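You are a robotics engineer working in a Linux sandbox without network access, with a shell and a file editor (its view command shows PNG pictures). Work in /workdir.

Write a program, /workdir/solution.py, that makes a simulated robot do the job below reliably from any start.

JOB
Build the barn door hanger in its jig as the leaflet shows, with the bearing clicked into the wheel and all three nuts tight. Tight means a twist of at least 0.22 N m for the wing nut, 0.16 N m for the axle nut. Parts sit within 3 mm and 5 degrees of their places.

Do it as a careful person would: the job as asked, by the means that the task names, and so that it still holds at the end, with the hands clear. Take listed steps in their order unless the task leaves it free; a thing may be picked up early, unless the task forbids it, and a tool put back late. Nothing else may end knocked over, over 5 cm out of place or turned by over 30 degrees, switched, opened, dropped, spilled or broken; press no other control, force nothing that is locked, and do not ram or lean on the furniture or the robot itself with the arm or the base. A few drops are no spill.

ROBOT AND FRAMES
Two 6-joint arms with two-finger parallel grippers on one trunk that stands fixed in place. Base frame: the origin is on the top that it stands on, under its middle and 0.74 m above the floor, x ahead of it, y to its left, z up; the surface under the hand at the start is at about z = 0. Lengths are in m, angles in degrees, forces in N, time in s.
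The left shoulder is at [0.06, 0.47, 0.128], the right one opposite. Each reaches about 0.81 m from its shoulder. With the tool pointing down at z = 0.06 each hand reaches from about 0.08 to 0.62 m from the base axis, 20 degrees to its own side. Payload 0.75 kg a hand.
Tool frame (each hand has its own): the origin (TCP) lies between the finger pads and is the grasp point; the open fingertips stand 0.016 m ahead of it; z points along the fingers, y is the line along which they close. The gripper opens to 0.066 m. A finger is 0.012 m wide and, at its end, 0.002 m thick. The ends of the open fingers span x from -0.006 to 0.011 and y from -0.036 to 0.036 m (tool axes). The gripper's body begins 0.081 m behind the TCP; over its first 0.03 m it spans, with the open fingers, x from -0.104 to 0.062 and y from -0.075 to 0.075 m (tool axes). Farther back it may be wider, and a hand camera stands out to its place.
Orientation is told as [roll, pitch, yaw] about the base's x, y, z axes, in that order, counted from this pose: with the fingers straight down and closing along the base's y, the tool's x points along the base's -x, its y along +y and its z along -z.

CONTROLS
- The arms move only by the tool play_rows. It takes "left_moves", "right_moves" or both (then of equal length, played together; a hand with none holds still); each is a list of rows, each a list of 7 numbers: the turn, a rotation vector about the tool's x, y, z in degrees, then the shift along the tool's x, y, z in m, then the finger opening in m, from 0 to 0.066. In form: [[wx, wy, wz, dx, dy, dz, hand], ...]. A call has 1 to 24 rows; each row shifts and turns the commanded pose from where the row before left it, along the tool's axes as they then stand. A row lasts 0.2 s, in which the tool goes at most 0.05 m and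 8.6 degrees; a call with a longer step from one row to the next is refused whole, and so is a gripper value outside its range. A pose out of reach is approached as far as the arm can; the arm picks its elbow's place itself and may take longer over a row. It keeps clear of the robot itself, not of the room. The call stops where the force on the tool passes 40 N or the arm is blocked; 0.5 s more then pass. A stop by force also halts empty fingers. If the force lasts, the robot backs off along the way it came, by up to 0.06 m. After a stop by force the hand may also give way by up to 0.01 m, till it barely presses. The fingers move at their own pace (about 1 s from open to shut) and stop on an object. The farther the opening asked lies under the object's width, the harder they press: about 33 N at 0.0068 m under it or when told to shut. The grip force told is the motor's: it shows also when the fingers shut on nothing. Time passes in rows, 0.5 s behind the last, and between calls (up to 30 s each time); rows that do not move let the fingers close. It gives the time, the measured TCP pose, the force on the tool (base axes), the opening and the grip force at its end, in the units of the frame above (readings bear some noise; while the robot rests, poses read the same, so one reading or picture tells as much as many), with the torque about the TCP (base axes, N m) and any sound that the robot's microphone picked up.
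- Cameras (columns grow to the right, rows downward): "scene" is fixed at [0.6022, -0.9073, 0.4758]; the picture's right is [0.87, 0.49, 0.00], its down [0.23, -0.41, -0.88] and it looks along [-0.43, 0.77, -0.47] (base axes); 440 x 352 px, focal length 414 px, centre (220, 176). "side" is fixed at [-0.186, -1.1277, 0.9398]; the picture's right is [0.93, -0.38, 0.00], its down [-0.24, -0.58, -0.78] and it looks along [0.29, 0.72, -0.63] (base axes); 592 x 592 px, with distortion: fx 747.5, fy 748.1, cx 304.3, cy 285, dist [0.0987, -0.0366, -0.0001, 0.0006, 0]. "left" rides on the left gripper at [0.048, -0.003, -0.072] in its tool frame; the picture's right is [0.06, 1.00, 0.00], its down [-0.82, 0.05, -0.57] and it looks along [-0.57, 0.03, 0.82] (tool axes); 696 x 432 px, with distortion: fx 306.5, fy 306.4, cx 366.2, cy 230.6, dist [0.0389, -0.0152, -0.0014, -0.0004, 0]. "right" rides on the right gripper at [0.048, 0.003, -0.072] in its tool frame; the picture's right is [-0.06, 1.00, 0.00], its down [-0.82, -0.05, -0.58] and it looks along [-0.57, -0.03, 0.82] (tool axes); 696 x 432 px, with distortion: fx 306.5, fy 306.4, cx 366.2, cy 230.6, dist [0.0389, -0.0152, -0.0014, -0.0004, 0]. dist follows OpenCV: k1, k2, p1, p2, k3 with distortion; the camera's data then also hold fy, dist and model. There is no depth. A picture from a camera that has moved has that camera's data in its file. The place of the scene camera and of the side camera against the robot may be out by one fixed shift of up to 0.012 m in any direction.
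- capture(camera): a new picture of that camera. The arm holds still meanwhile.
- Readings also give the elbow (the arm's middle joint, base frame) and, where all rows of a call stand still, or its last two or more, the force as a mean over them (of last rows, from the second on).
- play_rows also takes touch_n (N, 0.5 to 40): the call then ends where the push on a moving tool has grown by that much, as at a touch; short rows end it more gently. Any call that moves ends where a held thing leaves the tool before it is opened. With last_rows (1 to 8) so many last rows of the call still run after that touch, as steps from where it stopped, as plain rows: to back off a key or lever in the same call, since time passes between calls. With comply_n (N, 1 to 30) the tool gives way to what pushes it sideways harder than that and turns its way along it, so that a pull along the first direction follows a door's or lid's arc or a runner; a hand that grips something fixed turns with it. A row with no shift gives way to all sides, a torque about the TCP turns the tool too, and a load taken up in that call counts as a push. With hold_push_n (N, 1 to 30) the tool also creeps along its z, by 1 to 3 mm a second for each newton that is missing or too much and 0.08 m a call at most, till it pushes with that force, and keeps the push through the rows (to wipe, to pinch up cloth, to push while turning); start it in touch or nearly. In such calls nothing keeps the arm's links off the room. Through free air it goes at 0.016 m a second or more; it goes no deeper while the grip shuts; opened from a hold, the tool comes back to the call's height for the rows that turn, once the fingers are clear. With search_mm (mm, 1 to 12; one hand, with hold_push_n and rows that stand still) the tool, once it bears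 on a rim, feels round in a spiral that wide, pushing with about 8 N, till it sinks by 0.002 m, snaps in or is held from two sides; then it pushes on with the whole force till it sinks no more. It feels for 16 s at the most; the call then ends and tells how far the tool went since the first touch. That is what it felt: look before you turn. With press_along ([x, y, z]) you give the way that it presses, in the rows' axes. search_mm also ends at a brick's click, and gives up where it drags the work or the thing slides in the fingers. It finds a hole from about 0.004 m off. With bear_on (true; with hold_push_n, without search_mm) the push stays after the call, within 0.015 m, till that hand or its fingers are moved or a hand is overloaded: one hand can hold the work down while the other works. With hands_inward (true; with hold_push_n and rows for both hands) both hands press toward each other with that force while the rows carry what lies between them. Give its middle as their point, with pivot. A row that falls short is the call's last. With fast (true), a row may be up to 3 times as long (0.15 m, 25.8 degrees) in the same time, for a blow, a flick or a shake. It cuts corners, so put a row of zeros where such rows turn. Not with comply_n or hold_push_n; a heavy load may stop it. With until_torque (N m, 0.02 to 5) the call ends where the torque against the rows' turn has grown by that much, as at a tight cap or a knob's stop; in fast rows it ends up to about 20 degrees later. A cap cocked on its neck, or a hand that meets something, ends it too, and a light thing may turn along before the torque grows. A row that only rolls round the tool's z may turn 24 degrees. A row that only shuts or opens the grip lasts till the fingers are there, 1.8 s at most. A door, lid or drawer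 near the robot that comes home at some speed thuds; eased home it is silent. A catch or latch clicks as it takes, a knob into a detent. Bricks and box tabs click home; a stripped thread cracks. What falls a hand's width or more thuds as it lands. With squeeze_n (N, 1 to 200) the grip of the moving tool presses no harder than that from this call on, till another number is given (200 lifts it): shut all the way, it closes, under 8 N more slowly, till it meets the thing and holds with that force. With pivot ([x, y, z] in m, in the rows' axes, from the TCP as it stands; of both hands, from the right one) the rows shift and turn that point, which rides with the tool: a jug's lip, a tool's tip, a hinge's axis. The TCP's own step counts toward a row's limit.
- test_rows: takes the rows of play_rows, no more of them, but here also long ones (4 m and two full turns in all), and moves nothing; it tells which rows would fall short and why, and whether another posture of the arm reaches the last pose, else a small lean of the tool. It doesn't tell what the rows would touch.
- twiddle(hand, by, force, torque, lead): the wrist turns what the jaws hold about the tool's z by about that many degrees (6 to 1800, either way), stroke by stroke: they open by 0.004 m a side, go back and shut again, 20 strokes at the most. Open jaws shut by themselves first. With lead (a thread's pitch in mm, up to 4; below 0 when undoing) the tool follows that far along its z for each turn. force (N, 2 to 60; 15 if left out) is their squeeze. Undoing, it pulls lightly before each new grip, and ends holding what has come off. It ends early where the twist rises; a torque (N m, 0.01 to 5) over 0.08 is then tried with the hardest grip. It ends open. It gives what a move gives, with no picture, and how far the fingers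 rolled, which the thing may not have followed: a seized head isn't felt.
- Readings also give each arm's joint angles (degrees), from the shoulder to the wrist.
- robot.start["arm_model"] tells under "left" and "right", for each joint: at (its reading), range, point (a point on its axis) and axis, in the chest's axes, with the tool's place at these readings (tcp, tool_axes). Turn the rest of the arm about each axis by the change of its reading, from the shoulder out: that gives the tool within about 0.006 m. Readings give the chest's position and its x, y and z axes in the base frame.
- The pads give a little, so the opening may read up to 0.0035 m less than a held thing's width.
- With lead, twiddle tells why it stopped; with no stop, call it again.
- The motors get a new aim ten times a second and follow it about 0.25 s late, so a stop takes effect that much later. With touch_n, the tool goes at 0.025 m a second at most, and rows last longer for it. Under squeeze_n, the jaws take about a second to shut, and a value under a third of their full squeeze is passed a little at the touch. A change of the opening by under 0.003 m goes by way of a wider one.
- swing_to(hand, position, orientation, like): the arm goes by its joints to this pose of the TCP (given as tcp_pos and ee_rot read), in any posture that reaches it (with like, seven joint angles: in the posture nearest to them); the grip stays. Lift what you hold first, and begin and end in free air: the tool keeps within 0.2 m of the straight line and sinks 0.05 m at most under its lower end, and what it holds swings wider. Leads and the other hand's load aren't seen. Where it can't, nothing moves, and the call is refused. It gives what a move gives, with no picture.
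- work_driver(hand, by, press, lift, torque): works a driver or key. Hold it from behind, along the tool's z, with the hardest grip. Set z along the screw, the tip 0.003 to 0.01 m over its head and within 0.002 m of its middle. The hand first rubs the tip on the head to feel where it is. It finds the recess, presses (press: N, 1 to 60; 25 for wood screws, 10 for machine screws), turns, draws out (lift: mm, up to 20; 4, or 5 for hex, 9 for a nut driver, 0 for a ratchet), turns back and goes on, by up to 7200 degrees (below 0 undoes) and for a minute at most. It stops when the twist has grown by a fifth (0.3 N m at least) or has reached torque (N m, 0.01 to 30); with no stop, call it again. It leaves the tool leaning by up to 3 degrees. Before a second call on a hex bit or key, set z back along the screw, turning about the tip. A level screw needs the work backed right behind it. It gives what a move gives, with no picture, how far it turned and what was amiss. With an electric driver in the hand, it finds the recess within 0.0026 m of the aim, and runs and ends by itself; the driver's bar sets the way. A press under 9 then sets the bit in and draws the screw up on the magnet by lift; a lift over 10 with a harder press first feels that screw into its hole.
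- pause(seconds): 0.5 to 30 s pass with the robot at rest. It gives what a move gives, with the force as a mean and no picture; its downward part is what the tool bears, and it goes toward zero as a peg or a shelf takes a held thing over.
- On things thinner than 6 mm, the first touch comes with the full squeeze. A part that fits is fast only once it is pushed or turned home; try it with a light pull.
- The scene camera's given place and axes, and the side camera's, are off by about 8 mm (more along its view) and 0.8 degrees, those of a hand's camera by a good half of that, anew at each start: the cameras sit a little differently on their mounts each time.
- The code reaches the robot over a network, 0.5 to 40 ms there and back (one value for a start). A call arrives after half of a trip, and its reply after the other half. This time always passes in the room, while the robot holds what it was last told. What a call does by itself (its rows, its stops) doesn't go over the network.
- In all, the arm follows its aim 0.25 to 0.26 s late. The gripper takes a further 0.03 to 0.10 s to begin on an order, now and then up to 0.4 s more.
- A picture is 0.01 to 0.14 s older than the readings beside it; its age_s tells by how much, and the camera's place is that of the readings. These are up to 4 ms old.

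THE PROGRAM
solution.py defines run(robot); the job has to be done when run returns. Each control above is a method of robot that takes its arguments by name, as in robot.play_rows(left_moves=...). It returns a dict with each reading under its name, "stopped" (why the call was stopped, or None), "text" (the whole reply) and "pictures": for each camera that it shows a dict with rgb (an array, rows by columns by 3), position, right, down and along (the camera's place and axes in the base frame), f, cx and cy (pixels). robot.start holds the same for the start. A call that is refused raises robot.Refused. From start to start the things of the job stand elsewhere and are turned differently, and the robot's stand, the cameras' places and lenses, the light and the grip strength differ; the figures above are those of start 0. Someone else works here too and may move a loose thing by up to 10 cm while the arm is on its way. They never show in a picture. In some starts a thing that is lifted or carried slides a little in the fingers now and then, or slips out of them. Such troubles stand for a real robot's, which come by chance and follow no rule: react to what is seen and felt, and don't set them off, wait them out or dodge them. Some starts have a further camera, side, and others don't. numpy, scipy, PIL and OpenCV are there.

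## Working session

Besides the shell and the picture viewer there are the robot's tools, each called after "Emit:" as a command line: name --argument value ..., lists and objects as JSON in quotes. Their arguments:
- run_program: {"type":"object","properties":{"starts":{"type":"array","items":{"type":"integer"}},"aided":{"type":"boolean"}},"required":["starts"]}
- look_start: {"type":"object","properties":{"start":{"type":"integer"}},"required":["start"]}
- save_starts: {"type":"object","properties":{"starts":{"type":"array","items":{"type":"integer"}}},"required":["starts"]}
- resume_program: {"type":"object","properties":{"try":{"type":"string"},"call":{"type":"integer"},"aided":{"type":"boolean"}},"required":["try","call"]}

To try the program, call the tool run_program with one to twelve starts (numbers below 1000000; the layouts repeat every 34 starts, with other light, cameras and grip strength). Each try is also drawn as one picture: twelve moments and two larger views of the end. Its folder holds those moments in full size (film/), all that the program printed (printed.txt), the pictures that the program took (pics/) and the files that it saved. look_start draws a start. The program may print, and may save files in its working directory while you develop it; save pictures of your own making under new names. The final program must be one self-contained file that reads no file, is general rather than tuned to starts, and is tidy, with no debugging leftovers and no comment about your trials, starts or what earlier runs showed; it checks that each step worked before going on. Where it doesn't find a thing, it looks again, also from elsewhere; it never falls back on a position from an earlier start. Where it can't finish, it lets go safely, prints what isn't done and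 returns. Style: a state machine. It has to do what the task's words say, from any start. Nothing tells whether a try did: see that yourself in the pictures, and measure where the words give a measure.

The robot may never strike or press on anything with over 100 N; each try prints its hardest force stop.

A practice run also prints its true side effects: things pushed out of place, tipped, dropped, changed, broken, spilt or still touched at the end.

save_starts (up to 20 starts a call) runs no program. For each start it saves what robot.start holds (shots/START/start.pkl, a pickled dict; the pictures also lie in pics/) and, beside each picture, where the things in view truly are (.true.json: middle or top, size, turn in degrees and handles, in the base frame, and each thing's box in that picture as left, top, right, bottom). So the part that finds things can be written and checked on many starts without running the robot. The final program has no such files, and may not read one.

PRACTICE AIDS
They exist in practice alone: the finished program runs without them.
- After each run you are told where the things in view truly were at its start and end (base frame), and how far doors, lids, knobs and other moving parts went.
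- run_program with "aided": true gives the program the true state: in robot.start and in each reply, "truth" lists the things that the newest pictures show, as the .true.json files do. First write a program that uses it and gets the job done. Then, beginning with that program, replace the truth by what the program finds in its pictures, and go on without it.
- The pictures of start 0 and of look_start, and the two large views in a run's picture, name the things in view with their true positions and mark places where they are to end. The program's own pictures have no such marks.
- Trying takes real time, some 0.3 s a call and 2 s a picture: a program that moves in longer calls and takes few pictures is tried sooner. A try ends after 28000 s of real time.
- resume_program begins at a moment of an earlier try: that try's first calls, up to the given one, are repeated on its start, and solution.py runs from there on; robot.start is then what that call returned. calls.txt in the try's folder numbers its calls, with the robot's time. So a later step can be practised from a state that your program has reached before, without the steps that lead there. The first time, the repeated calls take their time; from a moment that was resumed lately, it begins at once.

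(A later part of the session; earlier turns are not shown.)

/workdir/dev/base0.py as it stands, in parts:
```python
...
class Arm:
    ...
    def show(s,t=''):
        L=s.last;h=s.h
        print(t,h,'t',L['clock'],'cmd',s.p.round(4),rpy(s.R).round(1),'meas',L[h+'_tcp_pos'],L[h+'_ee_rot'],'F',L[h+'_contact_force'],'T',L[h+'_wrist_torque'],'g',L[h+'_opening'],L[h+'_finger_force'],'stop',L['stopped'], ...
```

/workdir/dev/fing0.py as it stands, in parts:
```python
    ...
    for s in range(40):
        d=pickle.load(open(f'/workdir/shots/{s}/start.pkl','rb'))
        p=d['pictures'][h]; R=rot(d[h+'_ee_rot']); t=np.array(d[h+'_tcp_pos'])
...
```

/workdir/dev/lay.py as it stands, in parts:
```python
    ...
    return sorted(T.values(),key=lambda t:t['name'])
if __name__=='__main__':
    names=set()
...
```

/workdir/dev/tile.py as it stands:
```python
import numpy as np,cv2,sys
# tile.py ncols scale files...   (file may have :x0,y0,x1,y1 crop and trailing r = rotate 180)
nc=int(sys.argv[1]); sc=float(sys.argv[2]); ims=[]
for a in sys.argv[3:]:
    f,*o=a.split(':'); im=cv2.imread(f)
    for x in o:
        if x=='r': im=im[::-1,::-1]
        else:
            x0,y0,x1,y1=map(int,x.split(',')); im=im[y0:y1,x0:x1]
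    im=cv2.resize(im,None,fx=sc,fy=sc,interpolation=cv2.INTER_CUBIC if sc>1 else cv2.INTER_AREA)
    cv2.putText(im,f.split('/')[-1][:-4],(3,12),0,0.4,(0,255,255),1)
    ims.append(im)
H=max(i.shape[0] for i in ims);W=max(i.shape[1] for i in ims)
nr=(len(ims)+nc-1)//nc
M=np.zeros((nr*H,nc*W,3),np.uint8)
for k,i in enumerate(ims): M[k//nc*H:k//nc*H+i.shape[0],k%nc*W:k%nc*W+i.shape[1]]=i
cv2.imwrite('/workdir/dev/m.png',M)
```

View /workdir/dev/m.png

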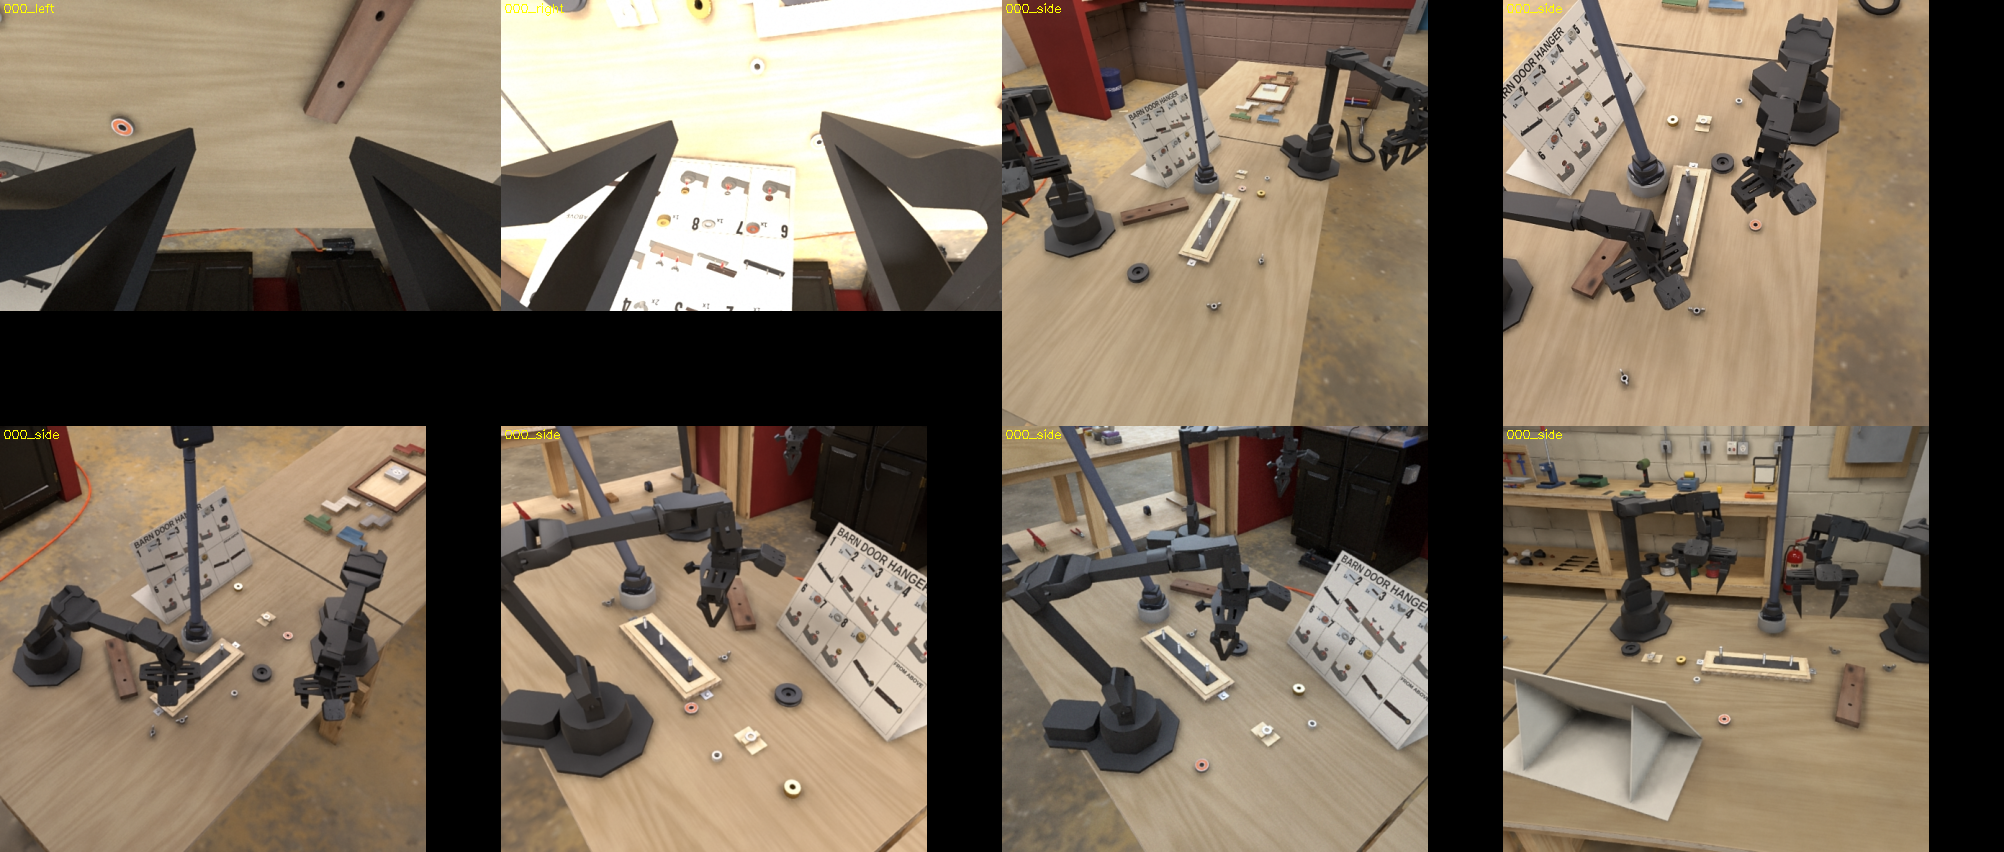

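```bash
cd /workdir && cat > dev/base1.py <<'E'
import numpy as np, pickle, time
from scipy.spatial.transform import Rotation as Rot
R0=np.diag([-1.,1,-1])
def rot(rpy): return Rot.from_euler('xyz',rpy,degrees=True).as_matrix()@R0
def rpy(R): return Rot.from_matrix(R@R0).as_euler('xyz',degrees=True)
def Rz(a): c,s=np.cos(a),np.sin(a); return np.array([[c,-s,0],[s,c,0],[0,0,1.]])
def Ry(a): c,s=np.cos(a),np.sin(a); return np.array([[c,0,s],[0,1.,0],[-s,0,c]])
SH={'left':np.array([.06,.47,.128]),'right':np.array([.06,-.47,.128])}
LH=0.1997
def fk(h,q):
    R=Rz(q[0])@Ry(q[1]); p=SH[h]+R@[.06,0,.3]
    R=R@Ry(q[2]); p=p+R@[0,0,.3]
    R=R@Rz(q[3])@Ry(q[4])@Rz(q[5]); return p+R[:,2]*LH,R
def ik(h,p,R):
    w=p-R[:,2]*LH-SH[h]; q0=np.arctan2(w[1],w[0]); r=np.hypot(w[0],w[1]); d=np.linalg.norm(w)
    a=np.hypot(.06,.3);b=.3;o=np.arctan2(.06,.3)
    c=(d*d-a*a-b*b)/(2*a*b)
    if abs(c)>1: return None
    e=np.arccos(c); u=np.arctan2(r,w[2])-np.arctan2(b*np.sin(e),a+b*c)
    q1=u-o;q2=e+o
    M=(Rz(q0)@Ry(q1+q2)).T@R
    return np.array([q0,q1,q2,np.arctan2(M[1,2],M[0,2]),np.arccos(np.clip(M[2,2],-1,1)),np.arctan2(M[2,1],-M[2,0])])
LO=np.radians([-170,-100,25,-60,10,-165]);HI=np.radians([170,68,170,60,120,165])
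def ok(h,p,R):
    q=ik(h,p,R); return q is not None and (q>LO).all() and (q<HI).all()
LOG=[]
class Arm:
    def __init__(s,robot,h):
        s.r=robot;s.h=h;s.last=robot.start
        s.p,s.R=s.pose(); s.g=0.066
    def pose(s): return np.array(s.last[s.h+'_tcp_pos']),rot(s.last[s.h+'_ee_rot'])
    def follow(s,P,**k):
        rows=[]
        for p,R in P:
            rows.append([float(x) for x in [*Rot.from_matrix(s.R.T@R).as_rotvec(degrees=True),*(s.R.T@(p-s.p)),s.g]]); s.p,s.R=p,R
        for i in range(0,len(rows),24): s.play(rows[i:i+24],**k)
    def play(s,rows,**k):
        s.last=s.r.play_rows(**{s.h+'_moves':rows},**k)
        LOG.append(('move',s.h,s.p.copy(),s.R.copy(),{k:v for k,v in s.last.items() if k not in('pictures','truth')}))
        for k in s.last:
            if 'reach' in k: print(k,s.last[k]); s.p,s.R=s.pose()
        if s.last['stopped']: print('STOP',s.last['stopped'])
        return s.last
    def jmove(s,p,R):
        qa,qb=ik(s.h,s.p,s.R),ik(s.h,np.array(p,float),R)
        for n in range(1,200):
            P=[fk(s.h,qa+(qb-qa)*t) for t in np.linspace(0,1,n+1)]
            if all(np.linalg.norm(a[0]-b[0])<.045 and Rot.from_matrix(a[1].T@b[1]).magnitude()<.145 for a,b in zip(P,P[1:])): break
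        s.follow(P[1:])
    def grip(s,g,**k): s.g=g; s.play([[0,0,0,0,0,0,g]],**k)
    def cap(s,tag):
        c=s.r.capture(camera=s.h); p=dict(c['pictures'][s.h]); p.pop('rgb')
        LOG.append(('pic',s.h,tag,p,{k:v for k,v in s.last.items() if k not in('pictures','truth')},c.get('truth')))
def cyl(h,head,r,z,roll=0,pitch=0):
    head=np.radians(head)
    return np.array([SH[h][0]+r*np.cos(head),SH[h][1]+r*np.sin(head),z]),Rz(head-np.radians(roll))@Ry(np.radians(pitch))@R0
E
cat dev/base1.py > solution.py; cat >> solution.py <<'E'
def run(robot):
    A={h:Arm(robot,h) for h in SH}; SG={'left':-1,'right':1}
    rng=np.random.default_rng(1)
    try:
      for h,a in A.items():
        a.jmove([a.p[0],a.p[1],0.32],a.R); a.jmove(*cyl(h,-30*SG[h],.27,.32,-90*SG[h],15))
      for h,a in A.items():
        sg=SG[h]; a.g=0.002
        for head in (-10,20,50,80,110,135):
            a.jmove(*cyl(h,head*sg,.29,.32,-90*sg,15)); a.cap('survey')
        jig=[t for e in LOG if e[0]=='pic' for t in e[5] if t['name']=='hanger strap'][0]
        c=np.array(jig['centre']); c[2]=.02
        d=c-SH[h]; head=np.degrees(np.arctan2(d[1],d[0])); rj=np.hypot(*d[:2])
        a.g=0.066
        a.jmove(*cyl(h,head,.3,.32,0,0))
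        n=0
        V=[]
        while len(V)<12:
            r=rng.uniform(.2,.55); z=rng.choice([.11,.12,.16,.22]); roll=rng.uniform(-160,160)
            p,R=cyl(h,head+rng.uniform(-25,25),r,z,roll)
            cam=p+R@[.048,0,-.072]; v=R@[-.25,0,.97]; w=(c-cam)/np.linalg.norm(c-cam)
            ax=np.cross(v,w); ang=np.arcsin(min(1,np.linalg.norm(ax)))
            R=Rot.from_rotvec(ax/np.linalg.norm(ax)*ang).as_matrix()@R; p=cam-R@[.048,0,-.072]
            n+=1
            if ang<.45+n*.0003 and ok(h,p,R) and p[0]>.13 and (p-R[:,2]*.15)[0]>.12 and p[0]<.33 and p[2]>.1: V.append((roll,p,R))
        for _,p,R in sorted(V,key=lambda v:v[0]):
            a.jmove(p,R); a.cap('jig')
        if rj<.57 and c[0]>.18 or rj<.4:
            p=c+[0.02,0,.085]; R=rot([0,0,0])
            a.jmove(p,R); a.cap('back')
            for ax in range(4):
                for s in (1,-1):
                    if ax<3: a.jmove(p+np.eye(3)[ax]*s*.015,R)
                    else: a.jmove(p,Rz(.15*s)@R)
                    a.jmove(p,R); a.cap('back')
        a.jmove(*cyl(h,30*sg,.25,.2,0,15))
        a.jmove(*cyl(h,30*sg,.25,.1,0,30))
        for g in (.066,.04,.015):
            a.grip(g); a.cap('finger')
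        a.jmove(*cyl(h,30*sg,.27,.32,0,0))
        a.jmove(*cyl(h,-30*sg,.27,.32,0,0))
    finally:
        pickle.dump(LOG,open('log.pkl','wb'))
E
```

```text
(no output)
```

Emit:
run_program --starts '[1,33,29,19]' --aided true

```text
start 1: the program ran to its end; ended at 131 s after 150 calls; force stops 0; side effects: none; picture: runs/007_start1/film.png
truly, at the start (base frame, m): door stile middle [0.488, 0.126, 0.01], turned 177.0 degrees; spacer middle [0.378, -0.049, 0.005], turned -143.0 degrees; roller wheel middle [0.164, -0.28, 0.008], turned 81.0 degrees; washer middle [0.245, -0.375, 0.015], turned -90.0 degrees; wing nut middle [0.13, 0.055, 0.01], turned -2.0 degrees; wing nut middle [0.248, 0.274, 0.01], turned -151.0 degrees; ball bearing middle [0.526, -0.044, 0.005], turned -179.0 degrees; axle nut middle [0.238, -0.286, 0.007], turned -156.0 degrees; hanger strap middle [0.245, -0.049, 0.039], turned -90.0 degrees; leaflet middle [0.595, -0.416, 0.133], turned -99.0 degrees
truly, at the end (base frame, m): door stile middle [0.488, 0.126, 0.01], turned 177.0 degrees; spacer middle [0.378, -0.049, 0.005], turned -143.0 degrees; roller wheel middle [0.164, -0.28, 0.008], turned 81.0 degrees; washer middle [0.245, -0.375, 0.015], turned -90.0 degrees; wing nut middle [0.13, 0.055, 0.01], turned -2.0 degrees; wing nut middle [0.248, 0.274, 0.01], turned -151.0 degrees; ball bearing middle [0.526, -0.044, 0.005], turned -179.0 degrees; axle nut middle [0.238, -0.286, 0.007], turned -156.0 degrees; leaflet middle [0.595, -0.416, 0.133], turned -99.0 degrees; barn wood piece middle [0.26, -0.905, 0.01], turned 4.0 degrees; barn wood piece middle [0.41, -0.9, 0.01], turned 178.0 degrees

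start 33: the program crashed; ended at 0 s after 0 calls; force stops 0; side effects: none; picture: runs/007_start33/film.png
truly, at the start (base frame, m): door stile middle [0.332, 0.213, 0.01], turned -16.0 degrees; spacer middle [0.332, -0.216, 0.005], turned -157.0 degrees; roller wheel middle [0.212, -0.455, 0.008], turned -173.0 degrees; washer middle [0.249, -0.377, 0.015], turned -86.0 degrees; wing nut middle [0.141, 0.2, 0.01], turned 56.0 degrees; wing nut middle [0.209, 0.343, 0.01], turned -79.0 degrees; ball bearing middle [0.471, -0.12, 0.005], turned 28.0 degrees; axle nut middle [0.251, -0.281, 0.007], turned -105.0 degrees; hanger strap middle [0.245, -0.049, 0.039], turned -90.0 degrees; leaflet middle [0.588, -0.388, 0.133], turned -100.0 degrees
truly, at the end (base frame, m): door stile middle [0.332, 0.213, 0.01], turned -16.0 degrees; spacer middle [0.332, -0.216, 0.005], turned -157.0 degrees; roller wheel middle [0.212, -0.455, 0.008], turned -173.0 degrees; washer middle [0.249, -0.377, 0.015], turned -86.0 degrees; wing nut middle [0.141, 0.2, 0.01], turned 56.0 degrees; wing nut middle [0.209, 0.343, 0.01], turned -79.0 degrees; ball bearing middle [0.471, -0.12, 0.005], turned 28.0 degrees; axle nut middle [0.251, -0.281, 0.007], turned -105.0 degrees; hanger strap middle [0.245, -0.049, 0.039], turned -90.0 degrees; leaflet middle [0.588, -0.388, 0.133], turned -100.0 degrees
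Traceback (most recent call last):
  File "solution.py", line 62, in run
    a.jmove([a.p[0],a.p[1],0.32],a.R); a.jmove(*cyl(h,-30*SG[h],.27,.32,-90*SG[h],15))
    ~~~~~~~^^^^^^^^^^^^^^^^^^^^^^^^^^
  File "solution.py", line 47, in jmove
    P=[fk(s.h,qa+(qb-qa)*t) for t in np.linspace(0,1,n+1)]
                  ~~^~~
TypeError: unsupported operand type(s) for -: 'NoneType' and 'float'

start 29: the program crashed; ended at 3 s after 2 calls; force stops 0; side effects: none; picture: runs/007_start29/film.png
truly, at the start (base frame, m): door stile middle [0.103, -0.239, 0.01], turned 17.0 degrees; spacer middle [0.214, 0.111, 0.005], turned -134.0 degrees; roller wheel middle [0.142, 0.2, 0.008], turned 7.0 degrees; washer middle [-0.085, 0.233, 0.015], turned 135.0 degrees; wing nut middle [0.304, -0.047, 0.01], turned 115.0 degrees; wing nut middle [0.34, -0.131, 0.01], turned -7.0 degrees; ball bearing middle [-0.006, 0.297, 0.005], turned -154.0 degrees; axle nut middle [-0.233, 0.147, 0.007], turned 106.0 degrees; hanger strap middle [0.146, 0.003, 0.039], turned 135.0 degrees
truly, at the end (base frame, m): door stile middle [0.103, -0.239, 0.01], turned 17.0 degrees; spacer middle [0.214, 0.111, 0.005], turned -134.0 degrees; roller wheel middle [0.142, 0.2, 0.008], turned 7.0 degrees; washer middle [-0.085, 0.233, 0.015], turned 135.0 degrees; wing nut middle [0.304, -0.047, 0.01], turned 115.0 degrees; wing nut middle [0.34, -0.131, 0.01], turned -7.0 degrees; ball bearing middle [-0.006, 0.297, 0.005], turned -154.0 degrees; axle nut middle [-0.233, 0.147, 0.007], turned 106.0 degrees; hanger strap middle [0.146, 0.003, 0.039], turned 135.0 degrees
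Traceback (most recent call last):
  File "solution.py", line 62, in run
    a.jmove([a.p[0],a.p[1],0.32],a.R); a.jmove(*cyl(h,-30*SG[h],.27,.32,-90*SG[h],15))
    ~~~~~~~^^^^^^^^^^^^^^^^^^^^^^^^^^
  File "solution.py", line 47, in jmove
    P=[fk(s.h,qa+(qb-qa)*t) for t in np.linspace(0,1,n+1)]
                  ~~^~~
TypeError: unsupported operand type(s) for -: 'NoneType' and 'float'

start 19: the program crashed; ended at 14 s after 16 calls; force stops 0; side effects: none; picture: runs/007_start19/film.png
truly, at the start (base frame, m): door stile middle [0.286, 0.02, 0.01], turned 107.0 degrees; spacer middle [0.307, -0.496, 0.005], turned 165.0 degrees; roller wheel middle [0.438, -0.313, 0.008], turned -176.0 degrees; washer middle [0.368, -0.445, 0.015], turned -45.0 degrees; wing nut middle [0.281, -0.214, 0.01], turned 48.0 degrees; wing nut middle [-0.073, -0.039, 0.01], turned 49.0 degrees; ball bearing middle [0.234, -0.384, 0.005], turned 142.0 degrees; axle nut middle [0.453, -0.544, 0.007], turned 101.0 degrees; hanger strap middle [0.137, -0.215, 0.039], turned -45.0 degrees; leaflet middle [0.595, -0.176, 0.133], turned -55.0 degrees
truly, at the end (base frame, m): door stile middle [0.286, 0.02, 0.01], turned 107.0 degrees; spacer middle [0.307, -0.496, 0.005], turned 165.0 degrees; roller wheel middle [0.438, -0.313, 0.008], turned -176.0 degrees; washer middle [0.368, -0.445, 0.015], turned -45.0 degrees; wing nut middle [0.281, -0.214, 0.01], turned 48.0 degrees; wing nut middle [-0.073, -0.039, 0.01], turned 49.0 degrees; ball bearing middle [0.234, -0.384, 0.005], turned 142.0 degrees; axle nut middle [0.453, -0.544, 0.007], turned 101.0 degrees
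Traceback (most recent call last):
  File "solution.py", line 67, in run
    jig=[t for e in LOG if e[0]=='pic' for t in e[5] if t['name']=='hanger strap'][0]
        ~~~~~~~~~~~~~~~~~~~~~~~~~~~~~~~~~~~~~~~~~~~~~~~~~~~~~~~~~~~~~~~~~~~~~~~~~~^^^
IndexError: list index out of range
```

```bash
ls /workdir/runs
```

```text
002_start1
004_start0
005_start0
007_start1
007_start19
007_start29
007_start33
```

```bash
cd /workdir && python3 - <<'E'
s=open('solution.py').read()
s=s.replace("a.jmove([a.p[0],a.p[1],0.32],a.R);","d=a.p-SH[h]; a.jmove(*cyl(h,np.degrees(np.arctan2(d[1],d[0])),.29,.32,0,0));")
s=s.replace("jig=[t for e in LOG if e[0]=='pic' for t in e[5] if t['name']=='hanger strap'][0]","jig=[t for t in robot.start['truth'] if t['name']=='hanger strap'][0]")
open('solution.py','w').write(s)
E
```

```text
(no output)
```

Emit:
run_program --starts '[33,29,19]' --aided true

```text
start 33: the program ran to its end; ended at 128 s after 150 calls; force stops 0; side effects: none; picture: runs/008_start33/film.png
truly, at the start (base frame, m): door stile middle [0.332, 0.213, 0.01], turned -16.0 degrees; spacer middle [0.332, -0.216, 0.005], turned -157.0 degrees; roller wheel middle [0.212, -0.455, 0.008], turned -173.0 degrees; washer middle [0.249, -0.377, 0.015], turned -86.0 degrees; wing nut middle [0.141, 0.2, 0.01], turned 56.0 degrees; wing nut middle [0.209, 0.343, 0.01], turned -79.0 degrees; ball bearing middle [0.471, -0.12, 0.005], turned 28.0 degrees; axle nut middle [0.251, -0.281, 0.007], turned -105.0 degrees; hanger strap middle [0.245, -0.049, 0.039], turned -90.0 degrees; leaflet middle [0.588, -0.388, 0.133], turned -100.0 degrees
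truly, at the end (base frame, m): door stile middle [0.332, 0.213, 0.01], turned -16.0 degrees; spacer middle [0.332, -0.216, 0.005], turned -157.0 degrees; roller wheel middle [0.212, -0.455, 0.008], turned -173.0 degrees; washer middle [0.249, -0.377, 0.015], turned -86.0 degrees; wing nut middle [0.141, 0.2, 0.01], turned 56.0 degrees; wing nut middle [0.209, 0.343, 0.01], turned -79.0 degrees; ball bearing middle [0.471, -0.12, 0.005], turned 28.0 degrees; axle nut middle [0.251, -0.281, 0.007], turned -105.0 degrees; barn wood piece middle [0.26, -0.905, 0.01], turned 4.0 degrees; leaflet middle [0.588, -0.388, 0.133], turned -100.0 degrees; barn wood piece middle [0.41, -0.9, 0.01], turned 178.0 degrees

start 29: the program ran to its end; ended at 93 s after 98 calls; force stops 0; side effects: none; picture: runs/008_start29/film.png
truly, at the start (base frame, m): door stile middle [0.103, -0.239, 0.01], turned 17.0 degrees; spacer middle [0.214, 0.111, 0.005], turned -134.0 degrees; roller wheel middle [0.142, 0.2, 0.008], turned 7.0 degrees; washer middle [-0.085, 0.233, 0.015], turned 135.0 degrees; wing nut middle [0.304, -0.047, 0.01], turned 115.0 degrees; wing nut middle [0.34, -0.131, 0.01], turned -7.0 degrees; ball bearing middle [-0.006, 0.297, 0.005], turned -154.0 degrees; axle nut middle [-0.233, 0.147, 0.007], turned 106.0 degrees; hanger strap middle [0.146, 0.003, 0.039], turned 135.0 degrees
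truly, at the end (base frame, m): door stile middle [0.103, -0.239, 0.01], turned 17.0 degrees; spacer middle [0.214, 0.111, 0.005], turned -134.0 degrees; roller wheel middle [0.142, 0.2, 0.008], turned 7.0 degrees; washer middle [-0.085, 0.233, 0.015], turned 135.0 degrees; wing nut middle [0.304, -0.047, 0.01], turned 115.0 degrees; wing nut middle [0.34, -0.131, 0.01], turned -7.0 degrees; ball bearing middle [-0.006, 0.297, 0.005], turned -154.0 degrees; axle nut middle [-0.233, 0.147, 0.007], turned 106.0 degrees

start 19: the program ran to its end; ended at 107 s after 124 calls; force stops 0; side effects: none; picture: runs/008_start19/film.png
truly, at the start (base frame, m): door stile middle [0.286, 0.02, 0.01], turned 107.0 degrees; spacer middle [0.307, -0.496, 0.005], turned 165.0 degrees; roller wheel middle [0.438, -0.313, 0.008], turned -176.0 degrees; washer middle [0.368, -0.445, 0.015], turned -45.0 degrees; wing nut middle [0.281, -0.214, 0.01], turned 48.0 degrees; wing nut middle [-0.073, -0.039, 0.01], turned 49.0 degrees; ball bearing middle [0.234, -0.384, 0.005], turned 142.0 degrees; axle nut middle [0.453, -0.544, 0.007], turned 101.0 degrees; hanger strap middle [0.137, -0.215, 0.039], turned -45.0 degrees; leaflet middle [0.595, -0.176, 0.133], turned -55.0 degrees
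truly, at the end (base frame, m): door stile middle [0.286, 0.02, 0.01], turned 107.0 degrees; spacer middle [0.307, -0.496, 0.005], turned 165.0 degrees; roller wheel middle [0.438, -0.313, 0.008], turned -176.0 degrees; washer middle [0.368, -0.445, 0.015], turned -45.0 degrees; wing nut middle [0.281, -0.214, 0.01], turned 48.0 degrees; wing nut middle [-0.073, -0.039, 0.01], turned 49.0 degrees; ball bearing middle [0.234, -0.384, 0.005], turned 142.0 degrees; axle nut middle [0.453, -0.544, 0.007], turned 101.0 degrees
```

```bash
cd /workdir/runs/008_start33/pics; R=($(ls *right.png)); L=($(ls *left.png)); python3 /workdir/dev/tile.py 4 0.68 ${L[@]:1:6} ${R[@]:1:10}
```

```text
(no output)
```

View /workdir/dev/m.png

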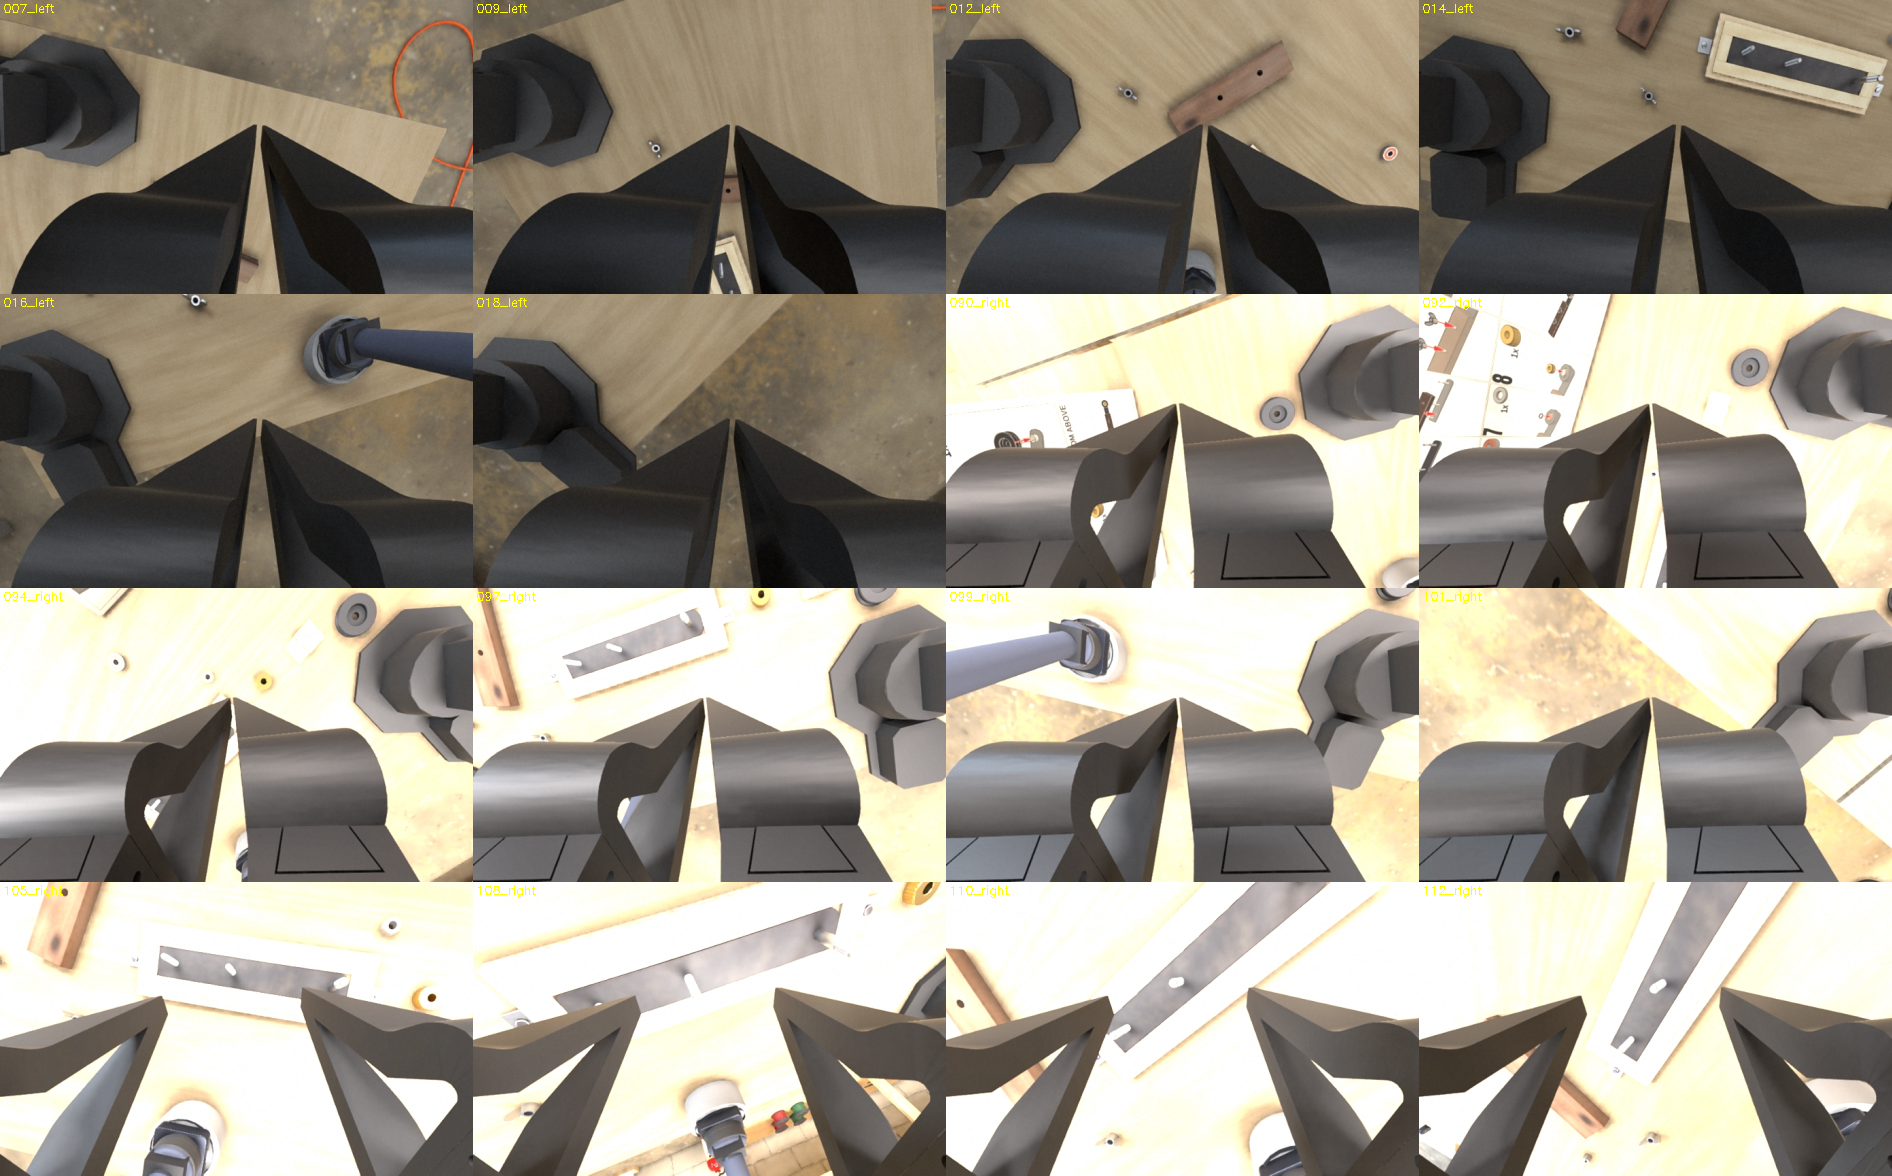

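```bash
cd /workdir/dev; cat > data.py <<'E'
import pickle,glob,json,cv2,numpy as np,os
def load(run):
    L=pickle.load(open(f'/workdir/runs/{run}/log.pkl','rb'))
    F={h:sorted(glob.glob(f'/workdir/runs/{run}/pics/*_{h}.png'),key=lambda f:int(os.path.basename(f).split('_')[0]))[1:] for h in('left','right')}
    out=[]
    for e in L:
        if e[0]=='pic':
            out.append(dict(h=e[1],tag=e[2],cam=e[3],rd=e[4],truth=e[5],file=F[e[1]].pop(0),run=run))
    return out,L
E
python3 - <<'E'
from data import *
P,L=load('007_start1')
R=[p for p in P if p['h']=='right']
f=[p['file'] for p in R if p['tag']=='finger']; b=[p['file'] for p in R if p['tag']=='back']
def g(im): return (255*(im/255.)**.5).astype(np.uint8)
a=cv2.resize(g(cv2.imread(f[0]))[150:432,0:696],None,fx=1.4,fy=1.4,interpolation=cv2.INTER_CUBIC)
a2=cv2.resize(g(cv2.imread(f[2]))[150:291,200:548],None,fx=2.8,fy=2.8,interpolation=cv2.INTER_CUBIC)
c=cv2.resize(cv2.imread('../runs/005_start0/pics/047_right.png')[0:220,252:600],None,fx=2.8,fy=2.8,interpolation=cv2.INTER_CUBIC)
d=cv2.resize(cv2.imread('../runs/005_start0/pics/042_right.png')[40:260,150:498],None,fx=2.8,fy=2.8,interpolation=cv2.INTER_CUBIC)
cv2.imwrite('m.png',np.vstack([np.hstack([a,a2]),np.hstack([c,d])]))
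E
```

```text
(no output)
```

View /workdir/dev/m.png

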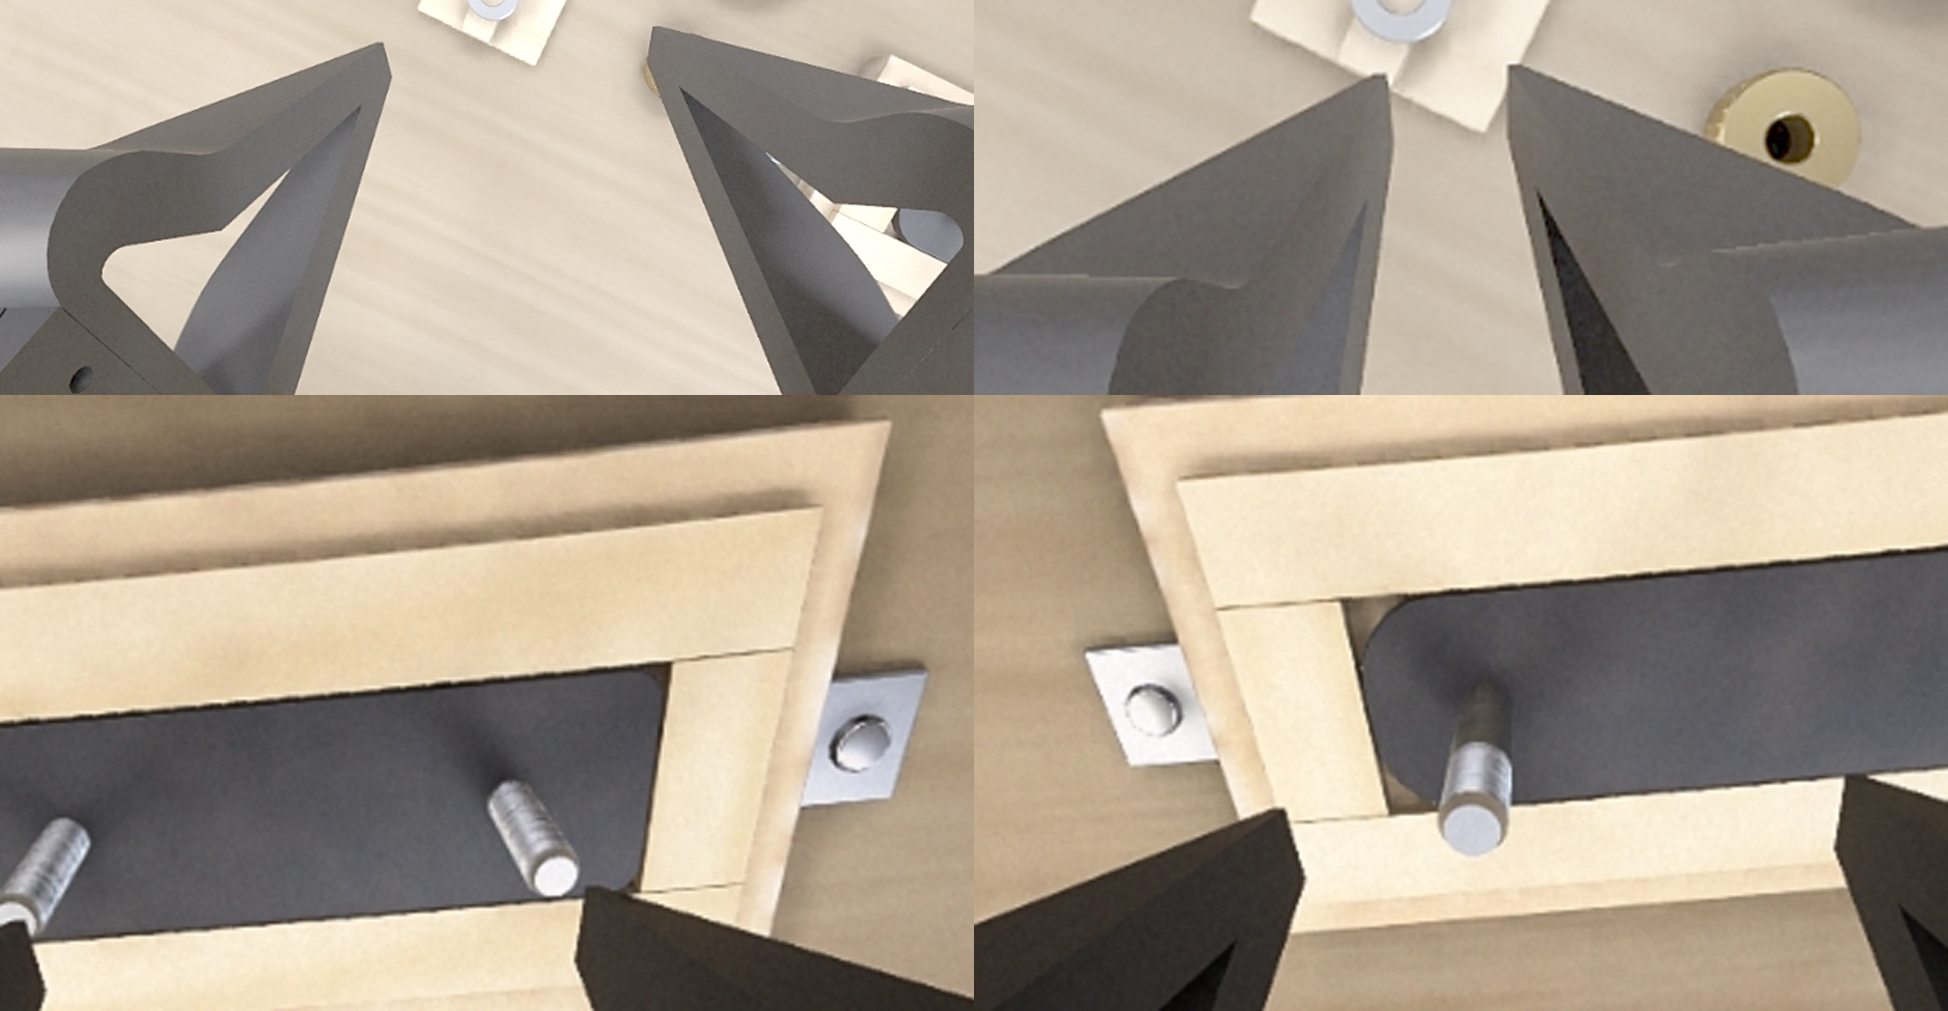

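```bash
cd /workdir/dev; cat > vis0.py <<'E'
import numpy as np,cv2
from scipy.spatial.transform import Rotation as Rot
from scipy.optimize import least_squares
from base1 import rot,SH,Rz,Ry,fk,ik
np.set_printoptions(suppress=True,linewidth=170,precision=3)
def pose(p,R):
    T=np.eye(4);T[:3,:3]=R;T[:3,3]=p;return T
def nudge(v): return pose(v[:3],cv2.Rodrigues(np.array(v[3:],float))[0])
def apply(T,P): return np.asarray(P)@T[:3,:3].T+T[:3,3]
inv=np.linalg.inv
def twist(T): return np.r_[T[:3,3],Rot.from_matrix(T[:3,:3]).as_rotvec()]
def mmdeg(v): return np.r_[v[:3]*1000,np.degrees(v[3:])].round(2)
def ortho(right,along):
    z=np.array(along,float);z/=np.linalg.norm(z);x=np.array(right,float);x=x-z*(x@z);x/=np.linalg.norm(x);return np.c_[x,np.cross(z,x),z]
MOUNT={'left':pose([.0475,-.003,-.0717],ortho([.06,.998,0],[-.574,.035,.818])),'right':pose([.0475,.003,-.0717],ortho([-.06,.998,0],[-.574,-.035,.818]))}
def proj(P):
    x=P[...,0]/P[...,2];y=P[...,1]/P[...,2];r=np.minimum(x*x+y*y,2.5);k=1+.0389*r-.0152*r*r;p1=-.0014;p2=-.0004
    return np.stack([306.5*(x*k+2*p1*x*y+p2*(r+2*x*x))+366.2-.5,306.4*(y*k+p1*(r+2*y*y)+2*p2*x*y)+230.6-.5],-1)
def rays(uv):
    K=np.array([[306.5,0,365.7],[0,306.4,230.1],[0,0,1]])
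    u=cv2.undistortPoints(np.array(uv,float).reshape(-1,1,2),K,np.array([.0389,-.0152,-.0014,-.0004,0]))[:,0]
    return np.c_[u,np.ones(len(u))]
def sample(img,uv):
    s=uv.shape[:-1];u=uv.reshape(-1,s[-1],2).astype(np.float32)
    return cv2.remap(img,u[...,0],u[...,1],cv2.INTER_LINEAR,borderMode=cv2.BORDER_REPLICATE).reshape(s+img.shape[2:])
def edges(g,uv,n,reach,pol=1):
    t=np.arange(-reach-1,reach+1.01,.5)
    tang=n[:,::-1]*[1,-1]
    pr=sum(sample(g,uv[:,None]+k*tang[:,None]+t[None,:,None]*n[:,None]) for k in(-1,0,1))/3
    d=(pr[:,4:]-pr[:,:-4])/2; t=t[2:-2]
    pol=np.broadcast_to(pol,len(uv))[:,None]
    d=np.where(pol==0,abs(d),d*pol)
    i=np.clip((d*np.exp(-.5*(t/reach)**2)).argmax(1),1,len(t)-2);k=np.arange(len(i))
    a,b,c=d[k,i-1],d[k,i],d[k,i+1]
    off=t[i]+.5*np.clip(.5*(a-c)/np.minimum(a-2*b+c,-1e-6),-1,1)
    return off,np.where((b>=a)&(b>=c),b,0)
def inside(uv,m=4): return (uv[...,0]>m)&(uv[...,0]<695-m)&(uv[...,1]>m)&(uv[...,1]<431-m)
def gray(bgr): return cv2.GaussianBlur(bgr.astype(np.float32).mean(2),(0,0),.6)
E
cat > fing1.py <<'E'
from vis0 import *
from data import *
import scipy.sparse as sp
G0=np.array([6,-6,0,16, .3,0, 6,2, .25,.3])  # xn,xf,y0,zt, kx_in, ky_in, xo,yo,kx_out,ky_out
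def model(G,g):
    xn,xf,y0,zt,ki,si,xo,yo,ko,so=G
    segs=[([3.5,y0,zt],[-3.5,y0,zt],8),([xf-ki*3,y0+si*3,zt-3],[xf-ki*55,y0+si*55,zt-55],22),([xo+ko*30,y0+yo+so*30,zt-30],[xo+ko*2,y0+yo+so*2,zt-2],18)]
    P=[];D=[]
    for s in(1,-1):
        for a,b,n in segs:
            p=np.linspace(a,b,n)/1000; p[:,1]=s*(p[:,1]+g/2); P.append(p); D.append(np.tile((p[1]-p[0])*s,(n,1)))
    return np.vstack(P),np.vstack(D)
def pn(T,P,D):
    uv=proj(apply(T,P));t=proj(apply(T,P+D*.01))-uv;t/=np.linalg.norm(t,axis=1)[:,None];return uv,np.c_[-t[:,1],t[:,0]]
if __name__=='__main__':
    sets=[]
    for run in('007_start1','008_start33','008_start29','008_start19'):
        P,_=load(run)
        for h in('left','right'):
            ps=[p for p in P if p['h']==h and p['tag']=='finger']+[p for p in P if p['h']==h and p['tag']=='survey'][1:4]+[p for p in P if p['h']==h and p['tag']=='jig'][:3]
            sets.append((run,h,[(gray(cv2.imread(p['file'])),p['rd'][h+'_opening']) for p in ps]))
    for s in sorted(map(int,os.listdir('../shots'))):
        d=pickle.load(open(f'/workdir/shots/{s}/start.pkl','rb'))
        for h in('left','right'): sets.append((s,h,[(gray(d['pictures'][h]['rgb']),d[h+'_opening'])]))
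    G=G0.copy();X=np.zeros((len(sets),6))
    grid=np.stack(np.meshgrid(*[np.arange(-10,10.1,1.25)]*2,np.arange(-15,15.1,2.5)),-1).reshape(-1,3)/1000
    def coarse(k):
        _,h,ims=sets[k];sc=0
        for g,o in ims[:3]:
            P,D=model(G,o);T=inv(MOUNT[h]);_,n=pn(T,P,D);uv=proj(apply(T,P)[None]-grid[:,None])
            lg=np.log(g+20);sc=sc+sum(np.clip(sample(lg,uv+n*w)-sample(lg,uv-n*w),-1,1).mean(1) for w in(3,8))
        X[k]=np.r_[grid[sc.argmax()],0,0,0]
    for stage,N in enumerate((8,8,len(sets))):
      for k in range(N): coarse(k)
      for reach in(14,8,4,2.5):
        obs=[]
        for k in range(N):
            _,h,ims=sets[k];T=inv(MOUNT[h]@nudge(X[k]))
            for g,o in ims:
                P,D=model(G,o);uv,n=pn(T,P,D);off,st=edges(g,uv,n,reach);obs.append((k,h,o,uv+off[:,None]*n,n,(st>8)&inside(uv)))
        for it in range(4):
            H=np.zeros((10+6*N,)*2);b=np.zeros(10+6*N);rs=[]
            for k,h,o,q,n,okk in obs:
                f=lambda G,x:((proj(apply(inv(MOUNT[h]@nudge(x)),model(G,o)[0]))-q)*n).sum(1)[okk]
                r=f(G,X[k]);J=np.array([(f(G+e[:10],X[k]+e[10:])-r)/1e-6 for e in np.eye(16)*1e-6]).T
                w=1/(1+(r/(reach/8))**2)/.4**2;ix=np.r_[0:10,10+6*k:16+6*k];H[np.ix_(ix,ix)]+=J.T@(J*w[:,None]);b[ix]+=J.T@(w*r);rs.append(r)
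            pw=1/np.r_[[3,3,3,3,.3,.3,3,3,.3,.3],np.tile([.003,.003,.005,.007,.007,.007],N)]**2
            d=-np.linalg.solve(H+np.diag(pw),b+pw*np.r_[G-G0,X[:N].ravel()]);G+=d[:10];X[:N]+=d[10:].reshape(-1,6)
      print(G,np.median(abs(np.concatenate(rs))))
    Y=np.array([mmdeg(x) for x in X]);print(Y[:8]);print(Y[8:].mean(0),Y[8:].std(0),abs(Y[8:]).max(0))
    for k in range(8):
        j=[i for i,s in enumerate(sets) if s[0]==int(sets[k][0].split('start')[1]) and s[1]==sets[k][1]][0];print(Y[j]-Y[k])
    pickle.dump((G,{(s[0],s[1]):x for s,x in zip(sets,X)}),open('fing.pkl','wb'))
E
time python3 fing1.py
```

```text
[ 6.    -2.961 -0.042 17.416  0.363  0.101  6.984  1.71   0.199  0.446] 0.11106988715465271
[ 6.    -2.942 -0.043 17.425  0.364  0.101  7.005  1.719  0.199  0.446] 0.11061193226013441
[ 6.    -1.407 -0.032 15.797  0.363  0.101  8.533  1.802  0.2    0.44 ] 0.06671117040119079
[[ -0.95   0.54  -6.33  -0.2    0.33  -0.18]
 [ -1.65   1.18 -11.54   0.21   0.07   0.11]
 [ -3.54  -4.35   4.47   0.33  -0.34   0.11]
 [  7.8    3.57  -3.17   0.09  -0.14  -0.  ]
 [  1.35   0.44  -1.67  -0.19   0.11  -0.16]
 [ -4.44  -1.41   2.18   0.37   0.37  -0.04]
 [  1.65   0.02  -0.08   0.01  -0.01   0.15]
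 [ -1.6    1.59   1.05   0.06  -0.19  -0.08]]
[ 0.167  0.01   0.178  0.006 -0.019 -0.004] [3.073 2.776 5.599 0.282 0.31  0.237] [11.33  7.43 17.4   0.86  0.82  0.8 ]
[-0.16 -0.12  0.15 -0.05  0.08 -0.01]
[ 0.19 -0.09  0.13 -0.05 -0.08  0.01]
[-0.23 -0.02 -0.21 -0.05  0.11 -0.02]
[ 0.23  0.09 -0.15  0.01 -0.11 -0.02]
[-0.18 -0.04 -0.04 -0.04  0.08 -0.02]
[ 0.29 -0.13  0.01 -0.09 -0.16  0.02]
[-0.17  0.02 -0.17 -0.02  0.09 -0.02]
[ 0.1   0.02 -0.05  0.   -0.05  0.02]
real	0m20.526s
user	0m19.872s
sys	0m1.267s
```

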